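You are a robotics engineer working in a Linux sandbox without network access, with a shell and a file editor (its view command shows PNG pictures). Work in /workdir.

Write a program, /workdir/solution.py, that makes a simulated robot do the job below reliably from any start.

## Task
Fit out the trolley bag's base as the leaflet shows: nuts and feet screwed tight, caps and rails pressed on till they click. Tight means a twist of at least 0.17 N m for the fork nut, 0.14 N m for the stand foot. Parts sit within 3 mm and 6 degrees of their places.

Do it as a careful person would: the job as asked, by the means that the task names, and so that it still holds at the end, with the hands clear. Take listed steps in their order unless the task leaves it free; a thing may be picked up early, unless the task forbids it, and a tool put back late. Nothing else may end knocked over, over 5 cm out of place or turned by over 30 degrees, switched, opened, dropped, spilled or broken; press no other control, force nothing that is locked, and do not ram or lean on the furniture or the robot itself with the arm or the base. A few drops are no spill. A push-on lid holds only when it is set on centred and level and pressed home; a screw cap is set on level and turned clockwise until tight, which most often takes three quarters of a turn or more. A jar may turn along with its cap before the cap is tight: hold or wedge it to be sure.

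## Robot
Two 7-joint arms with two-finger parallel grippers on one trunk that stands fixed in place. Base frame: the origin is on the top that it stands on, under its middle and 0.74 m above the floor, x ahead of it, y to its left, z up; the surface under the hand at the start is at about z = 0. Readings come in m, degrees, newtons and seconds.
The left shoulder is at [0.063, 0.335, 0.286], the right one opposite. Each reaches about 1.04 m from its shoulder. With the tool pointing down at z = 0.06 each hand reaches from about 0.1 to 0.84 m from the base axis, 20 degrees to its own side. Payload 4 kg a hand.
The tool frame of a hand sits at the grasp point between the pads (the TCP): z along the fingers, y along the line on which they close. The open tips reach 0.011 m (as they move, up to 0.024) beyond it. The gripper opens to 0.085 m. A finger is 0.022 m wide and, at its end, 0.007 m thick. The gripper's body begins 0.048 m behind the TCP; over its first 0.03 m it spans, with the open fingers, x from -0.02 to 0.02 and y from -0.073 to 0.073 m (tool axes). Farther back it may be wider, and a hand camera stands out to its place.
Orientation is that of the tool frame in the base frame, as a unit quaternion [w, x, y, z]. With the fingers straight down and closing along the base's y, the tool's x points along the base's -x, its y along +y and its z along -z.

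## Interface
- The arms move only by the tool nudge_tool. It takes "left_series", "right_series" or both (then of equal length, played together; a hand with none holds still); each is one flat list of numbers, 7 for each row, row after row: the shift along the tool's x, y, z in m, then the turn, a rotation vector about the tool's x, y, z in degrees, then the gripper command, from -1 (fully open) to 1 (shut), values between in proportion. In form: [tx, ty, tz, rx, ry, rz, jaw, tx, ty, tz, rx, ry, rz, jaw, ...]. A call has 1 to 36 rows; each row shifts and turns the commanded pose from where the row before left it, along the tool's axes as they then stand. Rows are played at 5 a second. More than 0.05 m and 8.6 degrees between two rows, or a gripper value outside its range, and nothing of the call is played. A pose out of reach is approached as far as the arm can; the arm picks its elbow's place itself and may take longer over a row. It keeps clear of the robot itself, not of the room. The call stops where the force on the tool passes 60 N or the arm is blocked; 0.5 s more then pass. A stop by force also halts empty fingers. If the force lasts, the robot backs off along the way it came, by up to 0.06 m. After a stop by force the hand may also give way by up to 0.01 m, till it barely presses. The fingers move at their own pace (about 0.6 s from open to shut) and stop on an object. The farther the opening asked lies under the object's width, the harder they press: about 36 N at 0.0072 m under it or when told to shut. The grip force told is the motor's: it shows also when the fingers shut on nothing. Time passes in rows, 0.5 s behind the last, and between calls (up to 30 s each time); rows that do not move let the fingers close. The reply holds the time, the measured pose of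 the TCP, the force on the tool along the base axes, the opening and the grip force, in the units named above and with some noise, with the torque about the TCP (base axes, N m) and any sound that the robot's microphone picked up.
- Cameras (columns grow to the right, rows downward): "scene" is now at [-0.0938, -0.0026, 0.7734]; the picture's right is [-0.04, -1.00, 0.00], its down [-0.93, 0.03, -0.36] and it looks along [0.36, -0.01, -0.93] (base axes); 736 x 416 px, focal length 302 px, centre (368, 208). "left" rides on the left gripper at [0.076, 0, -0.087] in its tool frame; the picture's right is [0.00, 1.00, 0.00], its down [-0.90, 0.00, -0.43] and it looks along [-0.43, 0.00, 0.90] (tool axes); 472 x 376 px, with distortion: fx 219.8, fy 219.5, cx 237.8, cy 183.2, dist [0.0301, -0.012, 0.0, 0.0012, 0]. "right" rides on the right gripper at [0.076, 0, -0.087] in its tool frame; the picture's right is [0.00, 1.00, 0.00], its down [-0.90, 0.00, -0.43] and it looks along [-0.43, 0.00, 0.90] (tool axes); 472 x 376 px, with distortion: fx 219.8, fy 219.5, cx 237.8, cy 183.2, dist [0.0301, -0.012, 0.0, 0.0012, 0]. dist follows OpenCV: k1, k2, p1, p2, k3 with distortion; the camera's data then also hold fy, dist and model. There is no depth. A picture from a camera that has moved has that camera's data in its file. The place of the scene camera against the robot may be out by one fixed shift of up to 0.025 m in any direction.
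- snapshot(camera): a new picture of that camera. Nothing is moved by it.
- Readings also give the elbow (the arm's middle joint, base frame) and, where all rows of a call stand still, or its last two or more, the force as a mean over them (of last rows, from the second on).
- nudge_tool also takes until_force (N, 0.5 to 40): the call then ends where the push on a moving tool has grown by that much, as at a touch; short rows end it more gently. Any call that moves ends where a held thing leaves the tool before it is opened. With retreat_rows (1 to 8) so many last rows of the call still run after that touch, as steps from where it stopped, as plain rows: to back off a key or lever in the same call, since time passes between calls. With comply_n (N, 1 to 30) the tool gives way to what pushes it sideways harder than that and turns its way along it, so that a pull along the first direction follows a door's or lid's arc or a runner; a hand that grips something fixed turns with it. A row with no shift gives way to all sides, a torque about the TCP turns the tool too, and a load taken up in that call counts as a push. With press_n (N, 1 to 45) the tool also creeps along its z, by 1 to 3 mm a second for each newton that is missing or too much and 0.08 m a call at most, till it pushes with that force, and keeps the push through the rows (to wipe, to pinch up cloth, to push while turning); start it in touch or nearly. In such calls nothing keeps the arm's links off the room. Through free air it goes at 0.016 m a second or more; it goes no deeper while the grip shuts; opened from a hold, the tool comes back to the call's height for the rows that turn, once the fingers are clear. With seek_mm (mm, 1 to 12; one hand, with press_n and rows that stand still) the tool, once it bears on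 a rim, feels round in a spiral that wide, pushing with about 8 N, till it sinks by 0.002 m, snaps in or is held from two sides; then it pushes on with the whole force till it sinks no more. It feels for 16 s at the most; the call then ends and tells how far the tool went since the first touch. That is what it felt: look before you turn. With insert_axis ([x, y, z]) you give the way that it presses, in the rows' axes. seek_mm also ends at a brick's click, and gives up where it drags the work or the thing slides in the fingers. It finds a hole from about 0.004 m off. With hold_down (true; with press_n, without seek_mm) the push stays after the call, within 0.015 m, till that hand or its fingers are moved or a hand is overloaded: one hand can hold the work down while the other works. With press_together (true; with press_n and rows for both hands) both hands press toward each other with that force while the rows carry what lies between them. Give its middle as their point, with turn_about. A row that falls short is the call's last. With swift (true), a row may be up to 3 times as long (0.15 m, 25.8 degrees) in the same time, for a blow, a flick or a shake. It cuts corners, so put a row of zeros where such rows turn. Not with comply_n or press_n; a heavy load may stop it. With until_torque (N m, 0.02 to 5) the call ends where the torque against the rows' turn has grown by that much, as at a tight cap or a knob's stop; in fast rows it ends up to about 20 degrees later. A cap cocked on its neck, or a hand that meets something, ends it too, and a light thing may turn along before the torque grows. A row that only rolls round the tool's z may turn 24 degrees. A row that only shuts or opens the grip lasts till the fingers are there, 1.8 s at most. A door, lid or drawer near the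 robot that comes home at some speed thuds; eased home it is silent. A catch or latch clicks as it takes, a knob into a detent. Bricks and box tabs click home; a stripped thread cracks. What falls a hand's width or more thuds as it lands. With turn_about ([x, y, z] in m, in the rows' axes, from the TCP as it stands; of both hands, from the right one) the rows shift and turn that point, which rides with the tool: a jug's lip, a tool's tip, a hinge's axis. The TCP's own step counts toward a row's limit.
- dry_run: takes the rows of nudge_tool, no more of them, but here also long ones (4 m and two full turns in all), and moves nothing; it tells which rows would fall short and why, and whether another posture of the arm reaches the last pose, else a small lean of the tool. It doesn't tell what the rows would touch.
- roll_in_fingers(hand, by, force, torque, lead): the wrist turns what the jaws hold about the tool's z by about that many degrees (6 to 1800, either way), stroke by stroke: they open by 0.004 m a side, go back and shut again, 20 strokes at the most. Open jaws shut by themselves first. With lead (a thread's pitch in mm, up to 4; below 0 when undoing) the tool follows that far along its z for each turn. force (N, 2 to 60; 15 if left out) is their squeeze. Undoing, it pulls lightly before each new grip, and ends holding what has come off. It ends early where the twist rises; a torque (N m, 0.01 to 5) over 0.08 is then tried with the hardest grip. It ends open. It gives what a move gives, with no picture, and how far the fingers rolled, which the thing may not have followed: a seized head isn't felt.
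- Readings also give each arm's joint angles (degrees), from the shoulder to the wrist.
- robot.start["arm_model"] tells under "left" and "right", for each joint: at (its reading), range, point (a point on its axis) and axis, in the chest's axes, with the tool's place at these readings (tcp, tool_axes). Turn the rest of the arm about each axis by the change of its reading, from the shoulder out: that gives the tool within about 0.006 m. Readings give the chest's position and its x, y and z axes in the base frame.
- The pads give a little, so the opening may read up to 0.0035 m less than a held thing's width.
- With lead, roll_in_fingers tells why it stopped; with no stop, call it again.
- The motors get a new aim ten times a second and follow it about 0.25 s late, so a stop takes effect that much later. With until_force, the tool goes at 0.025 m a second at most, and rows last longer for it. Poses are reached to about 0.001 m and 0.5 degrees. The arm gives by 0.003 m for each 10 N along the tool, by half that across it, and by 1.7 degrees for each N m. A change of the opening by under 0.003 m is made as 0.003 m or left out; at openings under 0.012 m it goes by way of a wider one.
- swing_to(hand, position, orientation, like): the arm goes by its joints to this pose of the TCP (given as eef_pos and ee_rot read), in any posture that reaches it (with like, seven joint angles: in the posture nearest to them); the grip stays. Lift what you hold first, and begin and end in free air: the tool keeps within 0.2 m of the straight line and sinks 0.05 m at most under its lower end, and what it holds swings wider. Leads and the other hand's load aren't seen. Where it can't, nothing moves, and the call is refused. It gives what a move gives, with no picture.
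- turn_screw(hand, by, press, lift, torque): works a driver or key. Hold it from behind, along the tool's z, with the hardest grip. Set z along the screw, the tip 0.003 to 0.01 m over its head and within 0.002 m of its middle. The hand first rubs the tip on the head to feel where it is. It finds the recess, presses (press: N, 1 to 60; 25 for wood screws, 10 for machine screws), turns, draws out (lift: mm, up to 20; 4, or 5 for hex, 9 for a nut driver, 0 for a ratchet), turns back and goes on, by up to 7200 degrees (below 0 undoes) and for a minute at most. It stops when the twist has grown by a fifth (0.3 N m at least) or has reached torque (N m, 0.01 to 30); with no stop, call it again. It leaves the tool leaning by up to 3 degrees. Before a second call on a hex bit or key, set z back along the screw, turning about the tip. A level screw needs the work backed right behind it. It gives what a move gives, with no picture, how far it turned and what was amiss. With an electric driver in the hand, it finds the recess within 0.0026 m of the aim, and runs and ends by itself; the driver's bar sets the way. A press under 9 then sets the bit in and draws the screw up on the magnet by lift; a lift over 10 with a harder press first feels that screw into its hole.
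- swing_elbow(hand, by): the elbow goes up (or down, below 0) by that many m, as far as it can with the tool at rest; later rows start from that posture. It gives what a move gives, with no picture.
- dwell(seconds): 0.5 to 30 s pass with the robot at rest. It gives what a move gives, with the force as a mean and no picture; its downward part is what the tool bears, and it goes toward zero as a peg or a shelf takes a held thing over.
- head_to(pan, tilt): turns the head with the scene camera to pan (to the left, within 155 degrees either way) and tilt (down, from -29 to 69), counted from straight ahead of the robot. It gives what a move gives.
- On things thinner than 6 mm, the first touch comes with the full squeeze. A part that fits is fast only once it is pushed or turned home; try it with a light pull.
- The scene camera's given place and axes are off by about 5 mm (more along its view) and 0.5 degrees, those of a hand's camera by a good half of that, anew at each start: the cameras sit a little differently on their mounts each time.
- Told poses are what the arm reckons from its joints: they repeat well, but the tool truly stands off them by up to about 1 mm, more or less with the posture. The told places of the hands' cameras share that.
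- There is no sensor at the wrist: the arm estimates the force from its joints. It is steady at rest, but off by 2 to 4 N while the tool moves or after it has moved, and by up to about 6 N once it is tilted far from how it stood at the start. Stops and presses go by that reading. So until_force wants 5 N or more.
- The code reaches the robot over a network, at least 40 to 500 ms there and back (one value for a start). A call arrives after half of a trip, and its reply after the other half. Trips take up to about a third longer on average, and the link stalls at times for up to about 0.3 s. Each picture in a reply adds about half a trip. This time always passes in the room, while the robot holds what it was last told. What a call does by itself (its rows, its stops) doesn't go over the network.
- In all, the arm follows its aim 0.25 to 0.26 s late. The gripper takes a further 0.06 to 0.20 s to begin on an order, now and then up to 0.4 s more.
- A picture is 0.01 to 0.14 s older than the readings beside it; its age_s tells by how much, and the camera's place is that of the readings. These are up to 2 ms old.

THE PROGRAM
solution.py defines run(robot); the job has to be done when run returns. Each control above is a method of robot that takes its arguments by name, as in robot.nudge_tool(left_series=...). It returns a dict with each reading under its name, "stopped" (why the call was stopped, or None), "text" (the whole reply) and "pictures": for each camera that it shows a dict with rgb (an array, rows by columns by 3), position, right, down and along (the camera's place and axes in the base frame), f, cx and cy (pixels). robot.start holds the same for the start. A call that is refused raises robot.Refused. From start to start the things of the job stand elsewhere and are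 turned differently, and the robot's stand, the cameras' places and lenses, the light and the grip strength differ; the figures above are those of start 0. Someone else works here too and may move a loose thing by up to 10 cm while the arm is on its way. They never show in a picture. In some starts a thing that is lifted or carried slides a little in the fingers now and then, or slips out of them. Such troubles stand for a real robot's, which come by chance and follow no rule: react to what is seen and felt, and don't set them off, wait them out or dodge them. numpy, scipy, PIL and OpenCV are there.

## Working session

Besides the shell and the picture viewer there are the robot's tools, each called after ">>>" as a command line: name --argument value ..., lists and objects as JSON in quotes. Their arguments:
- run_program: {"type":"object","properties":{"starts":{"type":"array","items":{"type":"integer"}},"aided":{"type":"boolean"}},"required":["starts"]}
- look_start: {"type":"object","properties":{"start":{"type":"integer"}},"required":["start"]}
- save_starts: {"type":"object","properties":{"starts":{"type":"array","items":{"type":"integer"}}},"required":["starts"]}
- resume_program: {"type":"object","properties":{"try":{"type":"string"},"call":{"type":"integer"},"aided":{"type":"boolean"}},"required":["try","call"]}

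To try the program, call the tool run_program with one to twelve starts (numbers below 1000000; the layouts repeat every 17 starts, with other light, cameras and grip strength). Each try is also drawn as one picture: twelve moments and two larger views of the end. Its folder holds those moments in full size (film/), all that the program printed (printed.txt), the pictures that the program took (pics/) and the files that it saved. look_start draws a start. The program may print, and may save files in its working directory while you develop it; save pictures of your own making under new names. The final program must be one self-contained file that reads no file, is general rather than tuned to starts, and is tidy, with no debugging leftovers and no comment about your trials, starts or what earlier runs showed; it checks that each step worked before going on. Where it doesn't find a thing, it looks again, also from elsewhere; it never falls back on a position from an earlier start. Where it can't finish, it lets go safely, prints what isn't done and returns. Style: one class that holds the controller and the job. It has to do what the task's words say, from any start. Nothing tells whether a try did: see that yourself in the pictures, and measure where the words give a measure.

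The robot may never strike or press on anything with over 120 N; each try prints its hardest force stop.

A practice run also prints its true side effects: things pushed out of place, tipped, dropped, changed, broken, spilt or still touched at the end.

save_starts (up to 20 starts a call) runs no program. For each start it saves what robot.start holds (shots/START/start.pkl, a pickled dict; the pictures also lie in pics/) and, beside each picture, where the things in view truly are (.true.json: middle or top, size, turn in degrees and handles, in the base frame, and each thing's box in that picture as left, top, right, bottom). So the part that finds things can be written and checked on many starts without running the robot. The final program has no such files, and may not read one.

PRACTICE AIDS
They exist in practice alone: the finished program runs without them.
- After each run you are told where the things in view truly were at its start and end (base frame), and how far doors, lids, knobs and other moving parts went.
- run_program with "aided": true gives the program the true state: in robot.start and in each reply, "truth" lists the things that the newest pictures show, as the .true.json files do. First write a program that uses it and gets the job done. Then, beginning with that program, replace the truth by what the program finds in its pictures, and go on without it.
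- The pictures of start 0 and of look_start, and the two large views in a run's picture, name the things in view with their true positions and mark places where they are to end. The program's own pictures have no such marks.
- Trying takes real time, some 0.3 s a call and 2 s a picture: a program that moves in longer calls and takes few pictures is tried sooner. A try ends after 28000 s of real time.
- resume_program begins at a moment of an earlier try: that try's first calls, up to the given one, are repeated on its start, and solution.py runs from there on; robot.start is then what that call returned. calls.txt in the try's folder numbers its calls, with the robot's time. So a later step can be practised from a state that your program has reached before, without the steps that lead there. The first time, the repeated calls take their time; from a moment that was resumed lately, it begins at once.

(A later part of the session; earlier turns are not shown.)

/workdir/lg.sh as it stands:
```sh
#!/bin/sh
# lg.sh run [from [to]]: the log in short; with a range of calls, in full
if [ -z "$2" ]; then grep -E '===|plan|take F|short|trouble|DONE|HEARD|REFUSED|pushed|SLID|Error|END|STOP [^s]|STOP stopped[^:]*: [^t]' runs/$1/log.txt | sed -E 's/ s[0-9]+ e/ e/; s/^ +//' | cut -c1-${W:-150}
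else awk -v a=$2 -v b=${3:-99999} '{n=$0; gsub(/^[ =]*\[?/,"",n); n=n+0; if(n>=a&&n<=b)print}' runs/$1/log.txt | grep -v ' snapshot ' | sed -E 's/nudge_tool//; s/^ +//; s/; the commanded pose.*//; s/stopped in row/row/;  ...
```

>>> run_program --starts '[118,135,169,186,119,120,121,122,123,124,125,126]' --aided true

```text
start 118: the program ran to its end; ended at 1012 s after 410 calls; force stops 0; side effects: none; picture: runs/029_start118/film.png
truly, at the start (base frame, m): grab handle middle [0.391, -0.334, 0.024], turned -97.0 degrees; wheel fork middle [0.451, 0.343, 0.033], turned 176.0 degrees; trolley wheel middle [0.405, 0.235, 0.037], turned -24.0 degrees; axle pin middle [0.27, 0.358, 0.027], turned -180.0 degrees; wheel fork middle [0.33, -0.169, 0.033], turned -14.0 degrees; trolley wheel middle [0.405, -0.095, 0.037], turned -24.0 degrees; axle pin middle [0.271, -0.217, 0.027], turned 0.0 degrees; axle cap middle [0.217, 0.38, 0.026], turned 180.0 degrees; skid rail middle [0.39, 0.415, 0.018], turned -90.0 degrees; stand foot middle [0.2, 0.327, 0.04], turned 93.0 degrees; handle cap middle [0.114, 0.246, 0.008], turned 79.0 degrees; fork nut middle [0.108, -0.264, 0.012], turned 89.0 degrees; axle cap middle [0.217, -0.24, 0.026], turned 0.0 degrees; skid rail middle [0.308, 0.344, 0.018], turned -177.0 degrees; stand foot middle [0.14, -0.123, 0.04], turned -169.0 degrees; handle cap middle [0.063, -0.256, 0.007], turned -52.0 degrees
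truly, at the end (base frame, m): grab handle middle [0.391, -0.334, 0.024], turned -97.0 degrees; wheel fork middle [0.508, 0.325, 0.024], turned -169.0 degrees; trolley wheel middle [0.405, 0.235, 0.037], turned -12.0 degrees; axle pin middle [0.27, 0.358, 0.027], turned -180.0 degrees; wheel fork middle [0.278, 0.178, 0.061], turned -89.0 degrees; trolley wheel middle [0.405, -0.095, 0.037], turned -12.0 degrees; axle pin middle [0.271, -0.217, 0.027], turned 0.0 degrees; fork nut middle [0.172, 0.459, 0.012], turned 24.0 degrees; axle cap middle [0.217, 0.38, 0.026], turned 180.0 degrees; skid rail middle [0.389, 0.415, 0.018], turned -90.0 degrees; stand foot middle [0.2, 0.327, 0.04], turned 93.0 degrees; handle cap middle [0.114, 0.246, 0.008], turned 79.0 degrees; fork nut middle [0.108, -0.264, 0.012], turned 89.0 degrees; axle cap middle [0.217, -0.24, 0.026], turned 0.0 degrees; skid rail middle [0.308, 0.344, 0.018], turned -177.0 degrees; stand foot middle [0.14, -0.123, 0.04], turned -169.0 degrees
+---------------- 1012

start 135: the program ran to its end; ended at 781 s after 363 calls; force stops 0; side effects: none; picture: runs/029_start135/film.png
truly, at the start (base frame, m): grab handle middle [0.391, -0.334, 0.024], turned -97.0 degrees; wheel fork middle [0.451, 0.343, 0.033], turned 176.0 degrees; trolley wheel middle [0.405, 0.235, 0.037], turned -24.0 degrees; axle pin middle [0.27, 0.358, 0.027], turned -180.0 degrees; wheel fork middle [0.33, -0.169, 0.033], turned -14.0 degrees; trolley wheel middle [0.405, -0.095, 0.037], turned -24.0 degrees; axle pin middle [0.271, -0.217, 0.027], turned 0.0 degrees; axle cap middle [0.217, 0.38, 0.026], turned 180.0 degrees; skid rail middle [0.39, 0.415, 0.018], turned -90.0 degrees; stand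 foot middle [0.2, 0.327, 0.04], turned 93.0 degrees; handle cap middle [0.114, 0.246, 0.008], turned 79.0 degrees; fork nut middle [0.108, -0.264, 0.012], turned 89.0 degrees; axle cap middle [0.217, -0.24, 0.026], turned 0.0 degrees; skid rail middle [0.308, 0.344, 0.018], turned -177.0 degrees; stand foot middle [0.14, -0.123, 0.04], turned -169.0 degrees; handle cap middle [0.063, -0.256, 0.007], turned -52.0 degrees
truly, at the end (base frame, m): grab handle middle [0.391, -0.334, 0.024], turned -97.0 degrees; wheel fork middle [0.454, 0.357, 0.033], turned 175.0 degrees; trolley wheel middle [0.405, 0.235, 0.037], turned -11.0 degrees; axle pin middle [0.27, 0.358, 0.027], turned -180.0 degrees; wheel fork middle [0.278, 0.179, 0.061], turned -90.0 degrees; trolley wheel middle [0.405, -0.095, 0.037], turned -21.0 degrees; axle pin middle [0.271, -0.217, 0.027], turned 0.0 degrees; fork nut middle [0.172, 0.459, 0.012], turned 24.0 degrees; axle cap middle [0.217, 0.38, 0.026], turned 180.0 degrees; skid rail middle [0.39, 0.415, 0.018], turned -90.0 degrees; stand foot middle [0.2, 0.327, 0.04], turned 93.0 degrees; handle cap middle [0.114, 0.246, 0.008], turned 79.0 degrees; fork nut middle [0.108, -0.264, 0.012], turned 89.0 degrees; axle cap middle [0.217, -0.24, 0.026], turned 0.0 degrees; skid rail middle [0.308, 0.344, 0.018], turned -177.0 degrees; stand foot middle [0.14, -0.123, 0.04], turned -169.0 degrees
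+---------------- 781

start 169: the program ran to its end; ended at 1919 s after 729 calls; force stops 0; side effects: none; picture: runs/029_start169/film.png
truly, at the start (base frame, m): grab handle middle [0.391, -0.334, 0.024], turned -97.0 degrees; wheel fork middle [0.451, 0.343, 0.033], turned 176.0 degrees; trolley wheel middle [0.405, 0.235, 0.037], turned -24.0 degrees; axle pin middle [0.27, 0.358, 0.027], turned -180.0 degrees; wheel fork middle [0.33, -0.169, 0.033], turned -14.0 degrees; trolley wheel middle [0.405, -0.095, 0.037], turned -24.0 degrees; axle pin middle [0.271, -0.217, 0.027], turned 0.0 degrees; axle cap middle [0.217, 0.38, 0.026], turned 180.0 degrees; skid rail middle [0.39, 0.415, 0.018], turned -90.0 degrees; stand foot middle [0.2, 0.327, 0.04], turned 93.0 degrees; handle cap middle [0.114, 0.246, 0.008], turned 79.0 degrees; fork nut middle [0.108, -0.264, 0.012], turned 89.0 degrees; axle cap middle [0.217, -0.24, 0.026], turned 0.0 degrees; skid rail middle [0.308, 0.344, 0.018], turned -177.0 degrees; stand foot middle [0.14, -0.123, 0.04], turned -169.0 degrees; handle cap middle [0.063, -0.256, 0.007], turned -52.0 degrees
truly, at the end (base frame, m): grab handle middle [0.175, 0.071, 0.054], turned -90.0 degrees; wheel fork middle [0.279, -0.038, 0.061], turned -90.0 degrees; trolley wheel middle [0.302, -0.038, 0.072], turned 180.0 degrees; axle pin middle [0.302, -0.04, 0.072], turned -180.0 degrees; wheel fork middle [0.28, 0.178, 0.061], turned -90.0 degrees; trolley wheel middle [0.303, 0.177, 0.072], turned 180.0 degrees; axle pin middle [0.303, 0.18, 0.072], turned 0.0 degrees; fork nut middle [0.247, 0.178, 0.051], turned -133.0 degrees; axle cap middle [0.302, -0.01, 0.072], turned -180.0 degrees;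 skid rail middle [0.274, 0.112, 0.046], turned -90.0 degrees; stand foot middle [0.175, 0.178, 0.068], turned 129.0 degrees; handle cap middle [0.174, 0.022, 0.05], turned 105.0 degrees; fork nut middle [0.246, -0.038, 0.051], turned 28.0 degrees; axle cap middle [0.303, 0.15, 0.072], turned 180.0 degrees; skid rail middle [0.273, 0.028, 0.046], turned 90.0 degrees; stand foot middle [0.174, -0.038, 0.068], turned -136.0 degrees
+++++++++++++++++ 1919

start 186: the program ran to its end; ended at 1758 s after 649 calls; force stops 0; side effects: none; picture: runs/029_start186/film.png
truly, at the start (base frame, m): grab handle middle [0.391, -0.334, 0.024], turned -97.0 degrees; wheel fork middle [0.451, 0.343, 0.033], turned 176.0 degrees; trolley wheel middle [0.405, 0.235, 0.037], turned -24.0 degrees; axle pin middle [0.27, 0.358, 0.027], turned -180.0 degrees; wheel fork middle [0.33, -0.169, 0.033], turned -14.0 degrees; trolley wheel middle [0.405, -0.095, 0.037], turned -24.0 degrees; axle pin middle [0.27, -0.218, 0.027], turned 0.0 degrees; axle cap middle [0.217, 0.38, 0.026], turned 180.0 degrees; skid rail middle [0.39, 0.415, 0.018], turned -90.0 degrees; stand foot middle [0.2, 0.327, 0.04], turned 93.0 degrees; handle cap middle [0.114, 0.246, 0.008], turned 79.0 degrees; fork nut middle [0.108, -0.264, 0.012], turned 89.0 degrees; axle cap middle [0.217, -0.24, 0.026], turned 0.0 degrees; skid rail middle [0.308, 0.344, 0.018], turned -177.0 degrees; stand foot middle [0.14, -0.123, 0.04], turned -169.0 degrees; handle cap middle [0.063, -0.256, 0.007], turned -52.0 degrees
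truly, at the end (base frame, m): grab handle middle [0.174, 0.07, 0.054], turned -90.0 degrees; wheel fork middle [0.279, 0.177, 0.061], turned -90.0 degrees; trolley wheel middle [0.302, -0.039, 0.072], turned -180.0 degrees; wheel fork middle [0.279, -0.038, 0.061], turned -90.0 degrees; trolley wheel middle [0.301, 0.178, 0.072], turned -180.0 degrees; axle pin middle [0.301, 0.179, 0.072], turned -180.0 degrees; fork nut middle [0.246, 0.177, 0.051], turned 32.0 degrees; axle cap middle [0.302, -0.01, 0.072], turned -180.0 degrees; skid rail middle [0.273, 0.111, 0.046], turned -90.0 degrees; stand foot middle [0.174, 0.177, 0.068], turned 107.0 degrees; handle cap middle [0.174, 0.021, 0.05], turned 76.0 degrees; fork nut middle [0.246, -0.039, 0.051], turned 50.0 degrees; axle cap middle [0.301, 0.15, 0.072], turned 0.0 degrees; skid rail middle [0.273, 0.027, 0.046], turned 90.0 degrees; stand foot middle [0.174, -0.039, 0.068], turned -159.0 degrees; handle cap middle [0.174, 0.117, 0.05], turned -26.0 degrees
+++++++++++++++++ 1758

start 119: the program ran to its end; ended at 1652 s after 590 calls; force stops 0; side effects: none; picture: runs/029_start119/film.png
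truly, at the start (base frame, m): grab handle middle [0.442, -0.302, 0.026], turned 163.0 degrees; wheel fork middle [0.461, 0.282, 0.033], turned 100.0 degrees; trolley wheel middle [0.455, 0.085, 0.037], turned -29.0 degrees; axle pin middle [0.32, 0.208, 0.027], turned -180.0 degrees; wheel fork middle [0.341, -0.495, 0.024], turned -87.0 degrees; trolley wheel middle [0.455, -0.245, 0.037], turned -29.0 degrees; axle pin middle [0.32, -0.368, 0.027], turned 0.0 degrees; fork nut middle [0.061, 0.093, 0.008], turned 124.0 degrees; axle cap middle [0.267, 0.23, 0.026], turned 180.0 degrees; skid rail middle [0.392, 0.21, 0.018], turned 79.0 degrees; stand foot middle [0.06, 0.215, 0.031], turned -76.0 degrees; handle cap middle [0.187, 0.1, 0.016], turned 127.0 degrees; axle cap middle [0.267, -0.39, 0.026], turned 0.0 degrees; skid rail middle [0.349, 0.31, 0.016], turned -23.0 degrees; stand foot middle [0.235, -0.288, 0.04], turned -95.0 degrees; handle cap middle [0.227, -0.356, 0.016], turned -14.0 degrees
truly, at the end (base frame, m): grab handle middle [0.225, -0.08, 0.054], turned -90.0 degrees; wheel fork middle [0.329, -0.189, 0.061], turned -90.0 degrees; trolley wheel middle [0.352, -0.189, 0.072], turned 180.0 degrees; wheel fork middle [0.33, 0.028, 0.061], turned -90.0 degrees; trolley wheel middle [0.352, 0.027, 0.072], turned 180.0 degrees; axle pin middle [0.352, -0.191, 0.072], turned 0.0 degrees; fork nut middle [0.297, -0.188, 0.051], turned 122.0 degrees; axle cap middle [0.352, 0.0, 0.072], turned 180.0 degrees; skid rail middle [0.324, -0.038, 0.046], turned 90.0 degrees; stand foot middle [0.225, -0.188, 0.068], turned -98.0 degrees; handle cap middle [0.225, -0.032, 0.05], turned 129.0 degrees; fork nut middle [0.297, 0.028, 0.051], turned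 59.0 degrees; axle cap middle [0.352, -0.161, 0.072], turned 180.0 degrees; skid rail middle [0.324, -0.122, 0.046], turned -90.0 degrees; stand foot middle [0.225, 0.028, 0.068], turned -35.0 degrees; handle cap middle [0.225, -0.128, 0.05], turned 54.0 degrees
+++++++++++++++++ 1652

start 120: the program ran to its end; ended at 1411 s after 512 calls; force stops 0; side effects: none; picture: runs/029_start120/film.png
truly, at the start (base frame, m): grab handle middle [0.385, -0.428, 0.026], turned -84.0 degrees; wheel fork middle [0.437, 0.155, 0.033], turned -90.0 degrees; trolley wheel middle [0.455, 0.085, 0.037], turned 8.0 degrees; axle pin middle [0.32, 0.208, 0.027], turned -180.0 degrees; wheel fork middle [0.471, -0.445, 0.033], turned 89.0 degrees; trolley wheel middle [0.455, -0.245, 0.037], turned 7.0 degrees; axle pin middle [0.321, -0.367, 0.027], turned 0.0 degrees; fork nut middle [0.127, 0.207, 0.008], turned 142.0 degrees; axle cap middle [0.267, 0.23, 0.026], turned 180.0 degrees; skid rail middle [0.374, 0.308, 0.016], turned 123.0 degrees; stand foot middle [0.241, 0.093, 0.04], turned 6.0 degrees; handle cap middle [0.279, 0.147, 0.016], turned 79.0 degrees; fork nut middle [0.224, -0.417, 0.017], turned -34.0 degrees; axle cap middle [0.267, -0.39, 0.026], turned 0.0 degrees; skid rail middle [0.361, 0.194, 0.018], turned 175.0 degrees; stand foot middle [0.071, -0.208, 0.031], turned -136.0 degrees
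truly, at the end (base frame, m): grab handle middle [0.225, -0.08, 0.054], turned -90.0 degrees; wheel fork middle [0.329, -0.189, 0.061], turned -90.0 degrees; trolley wheel middle [0.352, 0.027, 0.072], turned 180.0 degrees; axle pin middle [0.352, 0.029, 0.072], turned 180.0 degrees; wheel fork middle [0.33, 0.027, 0.061], turned -90.0 degrees; trolley wheel middle [0.353, -0.188, 0.072], turned -180.0 degrees; axle pin middle [0.353, -0.191, 0.072], turned 0.0 degrees; fork nut middle [0.297, 0.027, 0.051], turned 91.0 degrees; axle cap middle [0.352, -0.001, 0.072], turned 180.0 degrees; skid rail middle [0.324, -0.123, 0.046], turned 90.0 degrees; stand foot middle [0.225, 0.027, 0.068], turned 30.0 degrees; handle cap middle [0.225, -0.033, 0.05], turned 45.0 degrees; fork nut middle [0.297, -0.189, 0.051], turned -3.0 degrees; axle cap middle [0.353, -0.161, 0.072], turned 180.0 degrees; skid rail middle [0.324, -0.039, 0.046], turned 90.0 degrees; stand foot middle [0.225, -0.189, 0.068], turned -120.0 degrees
+++++++++++++++++ 1410

start 121: the program ran to its end; ended at 1607 s after 560 calls; force stops 0; side effects: none; picture: runs/029_start121/film.png
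truly, at the start (base frame, m): grab handle middle [0.368, -0.463, 0.026], turned 99.0 degrees; wheel fork middle [0.437, 0.155, 0.033], turned -90.0 degrees; trolley wheel middle [0.455, 0.085, 0.037], turned 18.0 degrees; axle pin middle [0.32, 0.208, 0.027], turned -180.0 degrees; wheel fork middle [0.467, -0.35, 0.033], turned 93.0 degrees; trolley wheel middle [0.455, -0.245, 0.037], turned 18.0 degrees; axle pin middle [0.321, -0.367, 0.027], turned 0.0 degrees; fork nut middle [0.057, 0.094, 0.008], turned -14.0 degrees; axle cap middle [0.267, 0.23, 0.026], turned 180.0 degrees; skid rail middle [0.395, 0.289, 0.018], turned -98.0 degrees; stand foot middle [0.295, 0.364, 0.016], turned 171.0 degrees; handle cap middle [0.119, 0.184, 0.007], turned 82.0 degrees; fork nut middle [0.217, -0.417, 0.017], turned 113.0 degrees; axle cap middle [0.267, -0.39, 0.026], turned 0.0 degrees; skid rail middle [0.398, 0.227, 0.018], turned 97.0 degrees; stand foot middle [0.233, -0.321, 0.04], turned 66.0 degrees
truly, at the end (base frame, m): grab handle middle [0.224, -0.08, 0.054], turned -90.0 degrees; wheel fork middle [0.329, -0.188, 0.061], turned -90.0 degrees; trolley wheel middle [0.351, -0.189, 0.072], turned 0.0 degrees; wheel fork middle [0.328, 0.028, 0.061], turned -90.0 degrees; trolley wheel middle [0.351, 0.029, 0.072], turned -180.0 degrees; fork nut middle [0.296, -0.188, 0.051], turned -112.0 degrees; axle cap middle [0.351, -0.16, 0.072], turned 0.0 degrees; skid rail middle [0.323, -0.122, 0.046], turned -90.0 degrees; stand foot middle [0.224, -0.188, 0.068], turned 106.0 degrees; handle cap middle [0.223, -0.032, 0.05], turned 114.0 degrees; fork nut middle [0.295, 0.028, 0.051], turned 150.0 degrees; axle cap middle [0.351, 0.0, 0.072], turned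 0.0 degrees; skid rail middle [0.322, -0.038, 0.046], turned 90.0 degrees; stand foot middle [0.223, 0.028, 0.068], turned 119.0 degrees; handle cap middle [0.224, -0.128, 0.05], turned -29.0 degrees; lining middle [0.129, -0.806, 0.015], its own corners [[0.091, -0.836, 0.001], [0.041, -0.769, 0.001], [0.092, -0.767, 0.028], [0.211, -0.881, 0.001]], 31% lying open
+++++++++++++++++ 1607

start 122: the program ran to its end; ended at 1610 s after 565 calls; force stops 0; side effects: none; picture: runs/029_start122/film.png
truly, at the start (base frame, m): grab handle middle [0.367, -0.009, 0.026], turned -94.0 degrees; wheel fork middle [0.463, 0.484, 0.033], turned -24.0 degrees; trolley wheel middle [0.455, 0.385, 0.037], turned -17.0 degrees; axle pin middle [0.32, 0.508, 0.027], turned -180.0 degrees; wheel fork middle [0.345, -0.241, 0.024], turned 100.0 degrees; trolley wheel middle [0.455, 0.055, 0.037], turned -17.0 degrees; axle pin middle [0.32, -0.067, 0.027], turned 0.0 degrees; fork nut middle [0.244, 0.469, 0.017], turned -54.0 degrees; axle cap middle [0.267, 0.53, 0.026], turned 180.0 degrees; skid rail middle [0.415, 0.599, 0.018], turned 144.0 degrees; fork nut middle [0.131, -0.143, 0.008], turned 21.0 degrees; axle cap middle [0.267, -0.09, 0.026], turned 0.0 degrees; skid rail middle [0.521, 0.606, 0.009], turned -162.0 degrees; stand foot middle [0.184, 0.037, 0.04], turned 47.0 degrees; handle cap middle [0.192, -0.049, 0.016], turned -36.0 degrees; trolley leaflet middle [0.63, 0.204, 0.133], turned -90.0 degrees
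truly, at the end (base frame, m): grab handle middle [0.225, 0.221, 0.054], turned -90.0 degrees; wheel fork middle [0.329, 0.328, 0.061], turned -90.0 degrees; trolley wheel middle [0.353, 0.113, 0.072], turned -179.0 degrees; axle pin middle [0.353, 0.111, 0.072], turned 1.0 degrees; wheel fork middle [0.33, 0.112, 0.061], turned -90.0 degrees; trolley wheel middle [0.352, 0.328, 0.072], turned 0.0 degrees; fork nut middle [0.296, 0.112, 0.051], turned -103.0 degrees; axle cap middle [0.352, 0.14, 0.072], turned 1.0 degrees; skid rail middle [0.323, 0.262, 0.046], turned 90.0 degrees; stand foot middle [0.224, 0.112, 0.068], turned -115.0 degrees; handle cap middle [0.224, 0.172, 0.05], turned 67.0 degrees; fork nut middle [0.296, 0.328, 0.051], turned 94.0 degrees; axle cap middle [0.352, 0.3, 0.072], turned -180.0 degrees; skid rail middle [0.323, 0.178, 0.046], turned 90.0 degrees; stand foot middle [0.224, 0.328, 0.068], turned 4.0 degrees; handle cap middle [0.224, 0.268, 0.05], turned -73.0 degrees
+++++++++++++++++ 1610

start 123: the program ran to its end; ended at 1866 s after 709 calls; force stops 0; side effects: none; picture: runs/029_start123/film.png
truly, at the start (base frame, m): grab handle middle [0.324, -0.228, 0.023], turned 19.0 degrees; wheel fork middle [0.357, 0.437, 0.033], turned 83.0 degrees; trolley wheel middle [0.405, 0.335, 0.037], turned -48.0 degrees; axle pin middle [0.27, 0.458, 0.027], turned -180.0 degrees; wheel fork middle [0.436, -0.134, 0.033], turned 0.0 degrees; trolley wheel middle [0.405, 0.005, 0.037], turned -48.0 degrees; axle pin middle [0.271, -0.117, 0.027], turned 0.0 degrees; fork nut middle [0.012, 0.405, 0.008], turned 176.0 degrees; axle cap middle [0.217, 0.48, 0.026], turned 180.0 degrees; skid rail middle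 [0.444, 0.536, 0.018], turned 176.0 degrees; handle cap middle [0.203, 0.41, 0.016], turned -116.0 degrees; fork nut middle [0.006, -0.12, 0.008], turned -143.0 degrees; axle cap middle [0.217, -0.14, 0.026], turned 0.0 degrees; skid rail middle [0.385, 0.547, 0.018], turned -16.0 degrees; stand foot middle [0.208, -0.089, 0.04], turned 95.0 degrees; handle cap middle [0.055, -0.138, 0.007], turned -97.0 degrees
truly, at the end (base frame, m): grab handle middle [0.175, 0.17, 0.054], turned 90.0 degrees; wheel fork middle [0.28, 0.061, 0.061], turned -89.0 degrees; trolley wheel middle [0.303, 0.061, 0.072], turned -180.0 degrees; axle pin middle [0.303, 0.06, 0.072], turned 0.0 degrees; wheel fork middle [0.28, 0.277, 0.061], turned -90.0 degrees; trolley wheel middle [0.303, 0.278, 0.072], turned -180.0 degrees; fork nut middle [0.247, 0.061, 0.051], turned 51.0 degrees; axle cap middle [0.303, 0.089, 0.072], turned -179.0 degrees; skid rail middle [0.274, 0.211, 0.046], turned 90.0 degrees; stand foot middle [0.175, 0.061, 0.068], turned 106.0 degrees; handle cap middle [0.175, 0.217, 0.05], turned -146.0 degrees; fork nut middle [0.247, 0.277, 0.051], turned -17.0 degrees; axle cap middle [0.303, 0.249, 0.072], turned -180.0 degrees; skid rail middle [0.274, 0.127, 0.046], turned -90.0 degrees; stand foot middle [0.175, 0.277, 0.068], turned 89.0 degrees; handle cap middle [0.175, 0.121, 0.05], turned -34.0 degrees
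+++++++++++++++++ 1866

start 124: the program ran to its end; ended at 1568 s after 554 calls; force stops 0; side effects: none; picture: runs/029_start124/film.png
truly, at the start (base frame, m): grab handle middle [0.287, -0.386, 0.023], turned -41.0 degrees; wheel fork middle [0.492, 0.301, 0.033], turned -23.0 degrees; trolley wheel middle [0.455, 0.185, 0.037], turned -86.0 degrees; axle pin middle [0.32, 0.308, 0.027], turned -180.0 degrees; wheel fork middle [0.469, -0.306, 0.033], turned -28.0 degrees; trolley wheel middle [0.455, -0.145, 0.037], turned -86.0 degrees; axle pin middle [0.321, -0.267, 0.027], turned 0.0 degrees; axle cap middle [0.267, 0.33, 0.026], turned 180.0 degrees; skid rail middle [0.512, 0.389, 0.016], turned 108.0 degrees; stand foot middle [0.137, 0.233, 0.031], turned 18.0 degrees; handle cap middle [0.292, 0.203, 0.016], turned 89.0 degrees; fork nut middle [0.102, -0.25, 0.008], turned -90.0 degrees; axle cap middle [0.267, -0.29, 0.026], turned 0.0 degrees; skid rail middle [0.375, 0.35, 0.018], turned -158.0 degrees; stand foot middle [0.123, -0.106, 0.031], turned -24.0 degrees; handle cap middle [0.183, -0.327, 0.016], turned -161.0 degrees
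truly, at the end (base frame, m): grab handle middle [0.182, -0.131, 0.054], turned 87.0 degrees; wheel fork middle [0.281, -0.245, 0.061], turned -93.0 degrees; trolley wheel middle [0.304, -0.247, 0.072], turned -3.0 degrees; axle pin middle [0.316, -0.028, 0.072], turned 176.0 degrees; wheel fork middle [0.293, -0.029, 0.061], turned -93.0 degrees; trolley wheel middle [0.316, -0.029, 0.072], turned 177.0 degrees; axle pin middle [0.304, -0.248, 0.072], turned -3.0 degrees; fork nut middle [0.248, -0.243, 0.051], turned 13.0 degrees; axle cap middle [0.305, -0.219, 0.072], turned 177.0 degrees; skid rail middle [0.279, -0.179, 0.046], turned 87.0 degrees; stand foot middle [0.176, -0.239, 0.068], turned -1.0 degrees; handle cap middle [0.185, -0.083, 0.05], turned 96.0 degrees; fork nut middle [0.26, -0.028, 0.051], turned -123.0 degrees; axle cap middle [0.315, -0.058, 0.072], turned 176.0 degrees; skid rail middle [0.283, -0.095, 0.046], turned 87.0 degrees; stand foot middle [0.188, -0.024, 0.068], turned 33.0 degrees
+++++++++++++++++ 1568

start 125: the program ran to its end; ended at 1965 s after 654 calls; force stops 0; side effects: none; picture: runs/029_start125/film.png
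truly, at the start (base frame, m): grab handle middle [0.437, -0.332, 0.026], turned 171.0 degrees; wheel fork middle [0.438, 0.261, 0.033], turned -74.0 degrees; trolley wheel middle [0.455, 0.185, 0.037], turned -126.0 degrees; axle pin middle [0.32, 0.308, 0.027], turned -180.0 degrees; wheel fork middle [0.45, -0.228, 0.033], turned -141.0 degrees; trolley wheel middle [0.455, -0.145, 0.037], turned -126.0 degrees; axle pin middle [0.321, -0.267, 0.027], turned 0.0 degrees; fork nut middle [0.283, 0.391, 0.017], turned -105.0 degrees; axle cap middle [0.267, 0.33, 0.026], turned 180.0 degrees; skid rail middle [0.481, 0.381, 0.018], turned -52.0 degrees; stand foot middle [0.075, 0.185, 0.031], turned -85.0 degrees; handle cap middle [0.204, 0.292, 0.016], turned 2.0 degrees; fork nut middle [0.16, -0.289, 0.012], turned 87.0 degrees; axle cap middle [0.267, -0.29, 0.026], turned 0.0 degrees; skid rail middle [0.44, 0.315, 0.018], turned -90.0 degrees; stand foot middle [0.124, -0.1, 0.031], turned -172.0 degrees
truly, at the end (base frame, m): grab handle middle [0.225, 0.02, 0.054], turned -90.0 degrees; wheel fork middle [0.329, -0.089, 0.061], turned -90.0 degrees; trolley wheel middle [0.351, -0.089, 0.072], turned -180.0 degrees; wheel fork middle [0.329, 0.128, 0.061], turned -90.0 degrees; trolley wheel middle [0.352, 0.128, 0.072], turned 0.0 degrees; axle pin middle [0.351, -0.09, 0.072], turned 0.0 degrees; fork nut middle [0.296, 0.128, 0.051], turned -178.0 degrees; axle cap middle [0.351, -0.061, 0.072], turned -180.0 degrees; skid rail middle [0.323, 0.062, 0.046], turned -90.0 degrees; stand foot middle [0.224, -0.088, 0.068], turned -93.0 degrees; handle cap middle [0.224, 0.068, 0.05], turned -15.0 degrees; fork nut middle [0.296, -0.088, 0.051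], turned 123.0 degrees; axle cap middle [0.352, 0.1, 0.072], turned 180.0 degrees; skid rail middle [0.323, -0.022, 0.046], turned -90.0 degrees; stand foot middle [0.224, 0.128, 0.068], turned -167.0 degrees; handle cap middle [0.224, -0.028, 0.05], turned 32.0 degrees
+++++++++++++++++ 1965

start 126: the program ran to its end; ended at 1600 s after 590 calls; force stops 0; side effects: none; picture: runs/029_start126/film.png
truly, at the start (base frame, m): grab handle middle [0.432, -0.244, 0.026], turned -19.0 degrees; wheel fork middle [0.437, 0.255, 0.033], turned -90.0 degrees; trolley wheel middle [0.455, 0.185, 0.037], turned -38.0 degrees; axle pin middle [0.32, 0.308, 0.027], turned -180.0 degrees; wheel fork middle [0.315, -0.437, 0.024], turned 72.0 degrees; trolley wheel middle [0.455, -0.145, 0.037], turned -38.0 degrees; axle pin middle [0.321, -0.267, 0.027], turned 0.0 degrees; fork nut middle [0.225, 0.357, 0.017], turned -96.0 degrees; axle cap middle [0.267, 0.33, 0.026], turned 180.0 degrees; skid rail middle [0.393, 0.397, 0.018], turned 5.0 degrees; stand foot middle [0.051, 0.198, 0.031], turned 36.0 degrees; handle cap middle [0.185, 0.316, 0.016], turned -166.0 degrees; fork nut middle [0.186, -0.431, 0.008], turned 24.0 degrees; axle cap middle [0.267, -0.29, 0.026], turned 0.0 degrees; skid rail middle [0.309, 0.403, 0.017], turned 162.0 degrees; stand foot middle [0.114, -0.125, 0.031], turned 143.0 degrees
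truly, at the end (base frame, m): grab handle middle [0.224, 0.02, 0.054], turned -90.0 degrees; wheel fork middle [0.329, 0.128, 0.061], turned -90.0 degrees; trolley wheel middle [0.352, -0.089, 0.072], turned -180.0 degrees; wheel fork middle [0.329, -0.088, 0.061], turned -90.0 degrees; trolley wheel middle [0.352, 0.128, 0.072], turned -180.0 degrees; axle pin middle [0.352, -0.089, 0.072], turned 0.0 degrees; fork nut middle [0.296, -0.088, 0.051], turned -144.0 degrees; axle cap middle [0.352, -0.06, 0.072], turned -180.0 degrees; skid rail middle [0.323, 0.062, 0.046], turned -90.0 degrees; stand foot middle [0.224, -0.088, 0.068], turned -8.0 degrees; handle cap middle [0.224, 0.068, 0.05], turned -121.0 degrees; fork nut middle [0.296, 0.128, 0.051], turned 80.0 degrees; axle cap middle [0.352, 0.101, 0.072], turned -179.0 degrees; skid rail middle [0.323, -0.022, 0.046], turned 90.0 degrees; stand foot middle [0.224, 0.128, 0.068], turned -142.0 degrees; handle cap middle [0.224, -0.028, 0.05], turned -143.0 degrees
+++++++++++++++++ 1600
```

```bash
cd /workdir && cp final_026.py solution.py; python3 bad.py 029 | cut -c1-900
```

```text
029_start118
   wheel fork R: [47]r27 stage notake [54]noplan T:no wheel fork can be t [56]l stage notake [64]noplan [90]l35 stage notake [101]l35 stage notake [113]l35 stage notake [125]l35 stage notake [147]l35 stage notake [159]l35 stage notake [171]l35 stage notake [183]noplan [208]noplan [221]noplan [234]noplan T:no wheel fork is to be [263]noplan [296]noplan T:no wheel fork is to be [316]noplan T:no wheel fork is to be [343]r notake [381]noplan T:no wheel fork is to be
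029_start119
   wheel fork L: [25]r notake [31]r s1 c-0
   fork nut L: [92]r8 stage [113]r s16 s7 c0
   axle pin L: [211]r s48 s48 s50 s49 s38 s49 s44 s49 s1 c0
029_start120
   fork nut L: [70]r s18 s8 c0
029_start122
   fork nut L: [71]l slid s19 s19 s19 s9 c0
029_start123
   wheel fork L: [25]r STOP T:slipped out of the fin [35]r s0 c0
   wheel fork R: [58]l thud T:slipped out of the fin [72]l s-0 c-0
   fork nut R: [142]l30 stage refused refused refused [163]l s7 c0
   stand foot R: [390]l16 stage thud T:slipped out of the fin [403]l40 stage slid s16 s16 s16 s15 s8 s8 s9 s8 s8 s8 s8 s8 s8 s9 s9 s9 T:doesn't go into its pl slid [483]l s6 c1
   grab handle L: [555]r10 notake [563]noplan [578]l stage slid [601]noplan [612]r s0 c0
029_start124
   skid rail R: [415]l10 slid s8 s3 snap c-0
   handle cap R: [493]l T:the pan isn't where it [500]r23 stage slid [527]l slid s1 snap c0
029_start125
   fork nut L: [71]l7 stage [91]l notake [95]l49 notake [101]r s8 c0
   fork nut R: [134]l17 stage [155]l notake [159]l48 notake [162]l s18 s7 c0
   wheel L: [207]l slid s7 s7 s7 s7 slid s0 c-0
   stand foot R: [420]r thud T:slipped out of the fin [433]r15 stage slid [454]r40 stage [474]r s4 c1
029_start126
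   wheel fork L: [25]r T:doesn't get down to it slid [57]l s-0 c-0
   axle pin L: [238]l s48 s16 s47 s0 c-0
   stand foot R: [403]r s12 s4 c0
   handle cap R: [530]r38 stage notake [544]r37 stage [564]r s2 snap c-0
029_start135
   wheel fork R: [47]l notake [55]l15 stage notake [59]l57 stage notake [72]l57 stage notake [101]l57 stage notake [113]l57 stage notake [125]l57 stage notake [137]l57 stage notake [164]l27 stage notake [176]l57 stage notake [188]l15 stage notake [200]l57 stage notake [232]l20 stage notake [244]l15 stage notake [256]l15 stage notake [268]l15 stage notake [293]l15 stage notake [305]r15 stage notake [319]r15 stage notake [331]l15 stage notake
029_start169
   wheel fork R: [47]l13 notake [55]noplan T:no wheel fork can be t [57]l5 stage notake [78]l stage notake [100]l48 stage notake [112]l48 stage notake [124]l stage notake [136]l48 stage notake [153]noplan [167]l14 slid s-1 c-0
   fork nut L: [189]l7 stage notake [193]l49 notake [207]l43 stage slid [227]r s6 c0
   stand foot R: [531]l s14 s6 c1
   handle cap L: [631]l23 stage refused [653]l s2 snap c0
029_start186
   wheel fork L: [25]r notake [31]l s0 c-0
   wheel fork R: [55]noplan T:no wheel fork can be t [55]l s1 c-0
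   fork nut L: [79]l49 notake [93]l49 notake [97]l32 stage [116]l s6 c0
   fork nut R: [148]l27 stage slid [172]l38 stage notake [179]l30 stage [201]l s6 c0
   axle pin L: [276]l s46 s46 s48 s46 s0 c0
```

```bash
cd /workdir && W=170 ./lg.sh 029_start135 47 150 | grep -vE "^\[[0-9]+\]   (pan)" | cut -c1-170
```

```text
[47]   standoff [0.83 0.82 0.79 0.5  0.47 0.42 0.43 0.4 ] 420.1602
[47] confirm 0.0000 True
[47] DONE wheel fork L true-est [-0.4 -0.8  0.5] yaw-90.0 tilt0
=== [47] t120 cpu19 wheel fork R try 1
[47] plan left wheel fork[453 344  32]z1.00 s4062 e0.66 g1.5 cost4.9 lean0 w34 open50 rest None
48 t122   l[269.8 579.9 330.2] l0 y30 w50.5 F[ 0  0 -2]
49 t122   r[306.3 178.  145.8] l4 y-90 w54.5 F[ 1 -1 -2]
50 t128 swing_to  r[ 270.1 -580.3  330.1] l0 y150 w54.5 F[ 1  1 -1] dq105 off8
51 t133 swing_to  l[438.9 371.9 145.7] l0 y86 w50.5 F[-2  1 -2] dq81 off1
53 t134   l[434.7 322.  146.3] l0 y86 w50.5 F[ 0  0 -2]
54 t135   l[435.6 322.4 110.6] l0 y86 w50.5 F[ 0  1 -2]
[55]   - wheel[406 236  37]z-0.00 s3932 e0.92 g1.5
[55]   - wheel fork[452 344  33]z1.00 s3629 e0.69 g1.5
[55]   - skid rail[391 416  16]z1.00 s3229 e0.86 g1.5
[55]   + wheel[406 235  37]z-0.00 s12546 e0.89 g0.9 true-est [-1.3 -0.2  0. ] yaw-33.0 tilt90
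[55]   + wheel fork[444 343  37]z-0.97 s1920 e0.56 g1.0 true-est [ 7.4  0.4 -3.8] yaw176.0 tilt0
[55]   + skid rail[391 416  16]z1.00 s8635 e0.85 g0.9 true-est [-1.1 -1.   2. ] yaw-90.0 tilt0
[55] again None
[55] take False
=== [55] t135 cpu22 wheel fork R try 2
[55] plan left wheel fork[444 343  37]z-0.97 s1920 e0.56 g1.0 cost12.5 lean15 w38 open54 rest [0. 0. 1.]
56 t140   l[435.  321.9 146.7] l0 y86 w50.5 F[ 0  1 -2]
57 t142   l[435.1 321.9 146.7] l0 y86 w54.5 F[ 1  1 -2]
58 t155 swing_to  l[475.8 356.5 153.3] l15 y174 w54.5 F[-2  0 -1] dq248 off2
[59]   - wheel fork[444 343  37]z-0.97 s1920 e0.56 g1.0
[59]   + wheel fork[477 325  25]z0.00 s2060 e0.44 g1.0 true-est [-26.5  17.8   8.1] yaw176.0 tilt0
[59]   + wheel fork[475 355  15]z-0.08 s890 e0.55 g1.1 true-est [-24.4 -11.7  17.5] yaw176.0 tilt0
[59]   + wheel fork[477 313  30]z0.99 s626 e0.64 g1.0 true-est [-25.7  30.    3.1] yaw176.0 tilt0
[59] again None
[59] take False
=== [59] t155 cpu27 wheel fork R try 3
[59] plan left wheel fork[475 355  15]z-0.08 s890 e0.55 g1.1 cost18.3 lean57 w34 open50 rest [-0. -0. -1.]
60 t170   l[475.9 356.5 153.4] l15 y174 w50.5 F[-2  0 -1]
61 t172   l[476.2 356.6 204.6] l15 y174 w50.5 F[-1  1 -2]
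62 t175 swing_to  l[506.4 429.  197.6] l57 y180 w50.5 F[-2  6 -5] dq60 off0
63 t176   l[506.8 427.6 146.8] l57 y180 w50.5 F[-3  6 -5]
[64]   + axle pin[420 300  17]z0.00 s250 e0.59 g1.4 true-est [-149.8   57.7   10.5] yaw-180.0 tilt90
[64]   + axle pin[441 383  13]z0.00 s100 e0.57 g1.2 true-est [-171.2  -25.2   14.4] yaw-180.0 tilt90
65 t179   l[456.9 428.2 146.8] l57 y180 w50.5 F[-2  6 -4]
66 t181   l[456.9 428.5  73.3] l57 y180 w50.5 F[-1  6 -4]
[67]   - axle pin[420 300  17]z0.00 s250 e0.59 g1.4
[67]   - axle pin[441 383  13]z0.00 s100 e0.57 g1.2
[67]   + fork nut[429 292  21]z0.00 s197 e0.42 g1.1 true-est [-256.6  166.8   -9.4] yaw24.0 tilt53
[67]   + fork nut[448 386  21]z0.66 s87 e0.38 g0.9 true-est [-276.1   72.8   -8.7] yaw24.0 tilt53
[67] again left wheel fork[475 355  15]z-0.08 s890 e0.55 g1.1 cost18.9 lean57 w34 open50 rest [-0. -0. -1.]
68 t186   l[456.9 428.5  73.3] l57 y180 w50.5 F[-1  6 -4]
69 t188  {'until_force': 6} l[454.  381.7  42.8] l57 y180 w50.5 F[-2  6 -4]
70 t190   l[454.3 382.2  43.3] l57 y180 w0.0 F[-3  6 -4]
71 t191   l[454.3 382.2  43.3] l57 y180 w50.5 F[-3  6 -4]
72 t192   l[457.2 429.4  73.3] l57 y180 w50.5 F[-2  6 -4]
[72] take False
=== [72] t192 cpu44 wheel fork R try 4
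[73]   - fork nut[429 292  21]z0.00 s197 e0.42 g1.1
74 t194   l[457.  428.4 147.4] l57 y180 w50.5 F[-3  5 -5]
75 t195   l[457.2 428.4 147.6] l57 y180 w85.3 F[-3  6 -4]
76 t198 swing_to  l[176.2 509.2 136.6] l0 y180 w85.3 F[-1  0 -2] dq55 off3
77 t199   l[176.1 509.7 127. ] l0 y180 w85.3 F[ 0  1 -1]
[78]   - fork nut[176 458  16]z0.61 s653 e0.67 g1.7
[78]   + handle cap[177 456   7]z1.00 s386 e0.63 g0.9 true-est [ -62.6 -210.5    1.1] yaw79.0 tilt86
79 t201   l[176.2 509.8 136.6] l0 y180 w85.3 F[ 0  0 -2]
80 t204 swing_to  l[190.  202.6 139.1] l20 y60 w85.3 F[ 0  2 -3] dq58 off2
81 t205   l[189.1 203.3  95.3] l20 y60 w85.3 F[0 0 0]
[82]   - stand foot[201 328  39]z1.00 s4370 e0.77 g1.4
[82]   - handle cap[115 246   8]z-0.00 s1031 e0.72 g1.5
[82]   + stand foot[201 327  41]z1.00 s4109 e0.86 g0.9 true-est [-0.8  0.3 -0.5] yaw93.0 tilt0
[82]   + handle cap[115 246   8]z0.00 s521 e0.59 g0.9 true-est [-1.1  0.1 -0.4] yaw79.0 tilt86
83 t207   l[189.4 203.  138.8] l20 y60 w85.3 F[ 2  0 -1]
84 t211 swing_to  l[ 136.1 -213.3  138.9] l20 y120 w85.3 F[ 0  2 -2] dq68 off1
85 t212   l[ 136.2 -212.8   94.9] l20 y120 w85.3 F[ 1  2 -2]
[86]   - axle cap[ 216 -240   26]z0.00 s369 e0.79 g1.5
[86]   - fork nut[ 107 -265   13]z0.00 s603 e0.64 g1.6
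[86]   - handle cap[  61 -256    7]z1.00 s521 e0.83 g1.6
[86]   + axle cap[ 218 -240   26]z0.00 s883 e0.84 g1.0 true-est [-0.6 -0.   0. ] yaw0.0 tilt90
[86]   + fork nut[ 109 -264   13]z0.00 s979 e0.86 g0.9 true-est [-1.5  0.3 -0.9] yaw89.0 tilt90
[86]   + handle cap[  64 -256    7]z1.00 s662 e0.74 g0.9 true-est [ 49.9 501.9   1. ] yaw79.0 tilt86
87 t214   l[ 135.9 -212.7  140. ] l20 y120 w85.3 F[ 0  2 -2]
88 t218 swing_to  l[433.4 351.3 136.2] l0 y-120 w85.3 F[ 0  1 -2] dq76 off1
[89]   + axle pin[420 326  17]z-0.00 s436 e0.59 g1.0 true-est [-150.4   31.7   10.4] yaw-180.0 tilt90
[89] plan left wheel fork[475 355  15]z-0.08 s890 e0.55 ginf cost21.6 lean57 w34 open50 rest [-0. -0. -1.]
90 t230   l[433.4 350.9 136.2] l0 y-120 w50.5 F[ 0  2 -1]
91 t231   l[432.9 350.7 146.5] l0 y-120 w50.5 F[ 0  0 -4]
92 t235 swing_to  l[407.1 429.4 160.8] l57 y-0 w50.5 F[-2  7 -5] dq63 off2
[93]   - fork nut[448 386  21]z0.66 s87 e0.38 g0.9
[93]   - axle pin[420 326  17]z-0.00 s436 e0.59 g1.0
[93]   + axle pin[432 317  40]z1.00 s83 e0.37 g1.2 true-est [-162.2   40.9  -13.1] yaw-180.0 tilt90
[93]   + fork nut[462 383  15]z0.75 s134 e0.61 g1.0 true-est [-290.    75.5   -3. ] yaw24.0 tilt53
94 t238   l[457.6 427.4 161.2] l57 y-0 w50.5 F[-2  7 -4]
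95 t239   l[456.5 428.6  72.9] l57 y-0 w50.5 F[-2  6 -5]
[96]   - fork nut[462 383  15]z0.75 s134 e0.61 g1.0
[96]   + fork nut[462 383  15]z0.75 s134 e0.61 g1.0 true-est [-290.    75.5   -3. ] yaw24.0 tilt53
[96] again left wheel fork[475 355  15]z-0.08 s890 e0.55 ginf cost22.3 lean57 w34 open50 rest [-0. -0. -1.]
97 t243   l[456.4 428.6  73.4] l57 y-0 w50.5 F[-2  6 -5]
98 t246  {'until_force': 6} l[454.3 382.6  42.4] l57 y-0 w50.5 F[-1  6 -4]
99 t248   l[454.2 382.5  43.2] l57 y-0 w0.0 F[-2  6 -5]
100 t249   l[454.2 382.5  43.1] l57 y-0 w50.5 F[-2  6 -5]
101 t250   l[457.3 428.8  73. ] l57 y-0 w50.5 F[-1  7 -5]
[101] take False
=== [101] t250 cpu64 wheel fork R try 5
[101] plan left wheel fork[475 355  15]z-0.08 s890 e0.55 ginf cost22.3 lean57 w34 open50 rest [-0. -0. -1.]
102 t258   l[457.1 428.5 161.6] l57 y-0 w50.5 F[-2  6 -7]
103 t259   l[457.2 428.5 161.2] l57 y-0 w50.5 F[-2  6 -7]
104 t260 swing_to  l[507.3 427.6 161.6] l57 y-0 w50.5 F[-2  6 -6] dq10 off1
[105]   - axle pin[ 270 -217   27]z-0.00 s589 e0.71 g1.5
[105]   - grab handle[ 393 -335   21]z0.99 s3425 e0.65 g1.5
[105]   - fork nut[462 383  15]z0.75 s134 e0.61 g1.0
[105]   + axle pin[438 364  16]z0.00 s145 e0.52 g0.9 true-est [-168.4   -6.1   10.5] yaw-180.0 tilt90
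106 t263   l[457.  428.8 161.8] l57 y-0 w50.5 F[-1  6 -5]
107 t264   l[456.8 429.1  72.4] l57 y-0 w50.5 F[-1  5 -5]
[108] again left wheel fork[475 355  15]z-0.08 s890 e0.55 ginf cost24.3 lean57 w34 open50 rest [-0. -0. -1.]
109 t268   l[456.6 429.1  72.7] l57 y-0 w50.5 F[-1  5 -4]
110 t271  {'until_force': 6} l[454.  382.   43.6] l57 y-0 w50.5 F[-3  6 -4]
111 t272   l[454.1 382.3  43.7] l57 y-0 w0.0 F[-3  6 -4]
112 t274   l[454.1 382.2  43.7] l57 y-0 w49.5 F[-3  6 -4]
113 t275   l[456.9 428.8  73. ] l57 y-0 w49.5 F[-1  5 -3]
[113] take False
=== [113] t275 cpu75 wheel fork R try 6
[113] plan left wheel fork[475 355  15]z-0.08 s890 e0.55 ginf cost23.3 lean57 w34 open50 rest [-0. -0. -1.]
114 t282   l[456.5 428.2 161.5] l57 y-0 w49.5 F[ 0  7 -5]
115 t283   l[456.6 428.2 161.3] l57 y-0 w49.5 F[ 0  6 -4]
116 t293 swing_to  l[407.7 428.7 147.2] l57 y180 w49.5 F[-2  7 -4] dq185 off0
[117]   + axle pin[152 454  13]z0.00 s158 e0.66 g1.6 true-est [118.2 -96.1  14.4] yaw-180.0 tilt90
118 t295   l[456.9 428.3 147.5] l57 y180 w49.5 F[-2  7 -4]
119 t296   l[456.8 428.8  73.2] l57 y180 w49.5 F[-2  6 -4]
[120]   + handle cap[465 380  11]z0.40 s138 e0.62 g0.8 true-est [-350.9 -133.7   -2.6] yaw79.0 tilt86
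[120] again left wheel fork[475 355  15]z-0.08 s890 e0.55 ginf cost20.9 lean57 w34 open50 rest [-0. -0. -1.]
121 t299   l[456.8 428.7  73.2] l57 y180 w49.5 F[-2  7 -3]
122 t302  {'until_force': 6} l[454.6 382.1  43. ] l57 y180 w49.5 F[-1  6 -5]
123 t303   l[454.2 382.1  43.3] l57 y180 w0.0 F[-1  7 -5]
124 t304   l[454.2 382.1  43.2] l57 y180 w50.0 F[-1  7 -5]
125 t306   l[456.7 429.   73.3] l57 y180 w50.0 F[ 0  6 -4]
[125] take False
=== [125] t306 cpu84 wheel fork R try 7
[125] plan left wheel fork[475 355  15]z-0.08 s890 e0.55 ginf cost20.9 lean57 w34 open50 rest [-0. -0. -1.]
126 t313   l[456.7 428.2 147. ] l57 y180 w50.0 F[-2  7 -5]
127 t314   l[456.7 428.2 147.2] l57 y180 w50.0 F[-2  7 -5]
128 t315 swing_to  l[407.  429.6 147. ] l57 y180 w50.0 F[-2  6 -5] dq8 off1
[129]   - axle pin[433 312  40]z1.00 s124 e0.36 g1.2
[129]   + fork nut[439 292  21]z0.00 s128 e0.62 g1.2 true-est [-267.1  166.7   -9.3] yaw24.0 tilt53
130 t316   l[457.1 427.9 146.7] l57 y180 w50.0 F[-2  6 -5]
131 t318   l[457.3 428.2  73.6] l57 y180 w50.0 F[-1  5 -3]
[132] again left wheel fork[475 355  15]z-0.08 s890 e0.55 ginf cost22.9 lean57 w34 open50 rest [-0. -0. -1.]
133 t321   l[457.3 428.2  73.6] l57 y180 w50.0 F[-1  5 -3]
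134 t324  {'until_force': 6} l[454.3 382.   43.2] l57 y180 w50.0 F[-1  7 -5]
135 t325   l[454.5 382.   43.5] l57 y180 w0.0 F[-1  6 -6]
136 t327   l[454.5 382.   43.4] l57 y180 w49.5 F[-1  6 -6]
137 t328   l[456.6 428.6  73.4] l57 y180 w49.5 F[-1  8 -4]
[137] take False
=== [137] t328 cpu93 wheel fork R try 8
[138]   + grab handle[ 390 -334   23]z0.99 s735 e0.66 g3.1 true-est [ 0.7 -0.2  0.9] yaw-97.0 tilt6
[138]   + axle pin[ 269 -217   27]z-0.00 s245 e0.72 g2.8 true-est [1.7 0.1 0.2] yaw0.0 tilt90
139 t330   l[457.2 428.5 148. ] l57 y180 w49.5 F[ 0  5 -5]
140 t331   l[457.1 428.2 147.8] l57 y180 w85.3 F[-1  5 -5]
141 t335 swing_to  l[297.1 401.5 138.6] l0 y150 w85.3 F[ 1  2 -2] dq54 off1
[142]   - axle pin[271 357  27]z-0.00 s959 e0.62 g1.5
[142]   - axle cap[217 380  26]z0.00 s345 e0.67 g1.4
[142]   - skid rail[308 343  18]z1.00 s4377 e0.80 g1.5
[142]   - axle pin[152 454  13]z0.00 s158 e0.66 g1.6
[142]   - fork nut[439 292  21]z0.00 s128 e0.62 g1.2
[142]   + axle pin[273 358  27]z-0.00 s578 e0.47 g0.9 true-est [-2.9  0.5  0.2] yaw-180.0 tilt90
[142]   + axle cap[218 380  26]z0.00 s507 e0.63 g1.0 true-est [-1.   0.2 -0. ] yaw180.0 tilt90
[142]   + skid rail[309 344  16]z1.00 s3537 e0.89 g1.0 true-est [-1.4 -0.   1.5] yaw-177.0 tilt0
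[142]   + handle cap[172 455  15]z-0.03 s259 e0.73 g1.2 true-est [ -57.9 -209.2   -7.1] yaw79.0 tilt86
[142]   + axle pin[463 276   6]z-0.09 s255 e0.86 g1.3 true-est [-193.4   81.8   20.7] yaw-180.0 tilt90
143 t339 swing_to  l[476.1 405.5 136. ] l0 y-180 w85.3 F[ 1  1 -2] dq38 off1
144 t340   l[475.5 405.8 127.3] l0 y-180 w85.3 F[-2  2 -1]
[145]   + fork nut[432 311  21]z0.00 s329 e0.56 g0.9 true-est [-259.9  148.2   -9.3] yaw24.0 tilt53
146 t341   l[475.4 405.7 136.3] l0 y-180 w85.3 F[-1  1 -1]
147 t344 swing_to  l[450.4 357.7 142.1] l0 y-150 w85.3 F[-1  1 -2] dq35 off1
[148]   - axle pin[463 276   6]z-0.09 s255 e0.86 g1.3
149 t350 swing_to  l[176.6 507.8 135.9] l0 y-180 w85.3 F[ 0  0 -2] dq83 off5
150 t350   l[176.5 507.6 118.1] l0 y180 w85.3 F[ 0  1 -1]
```

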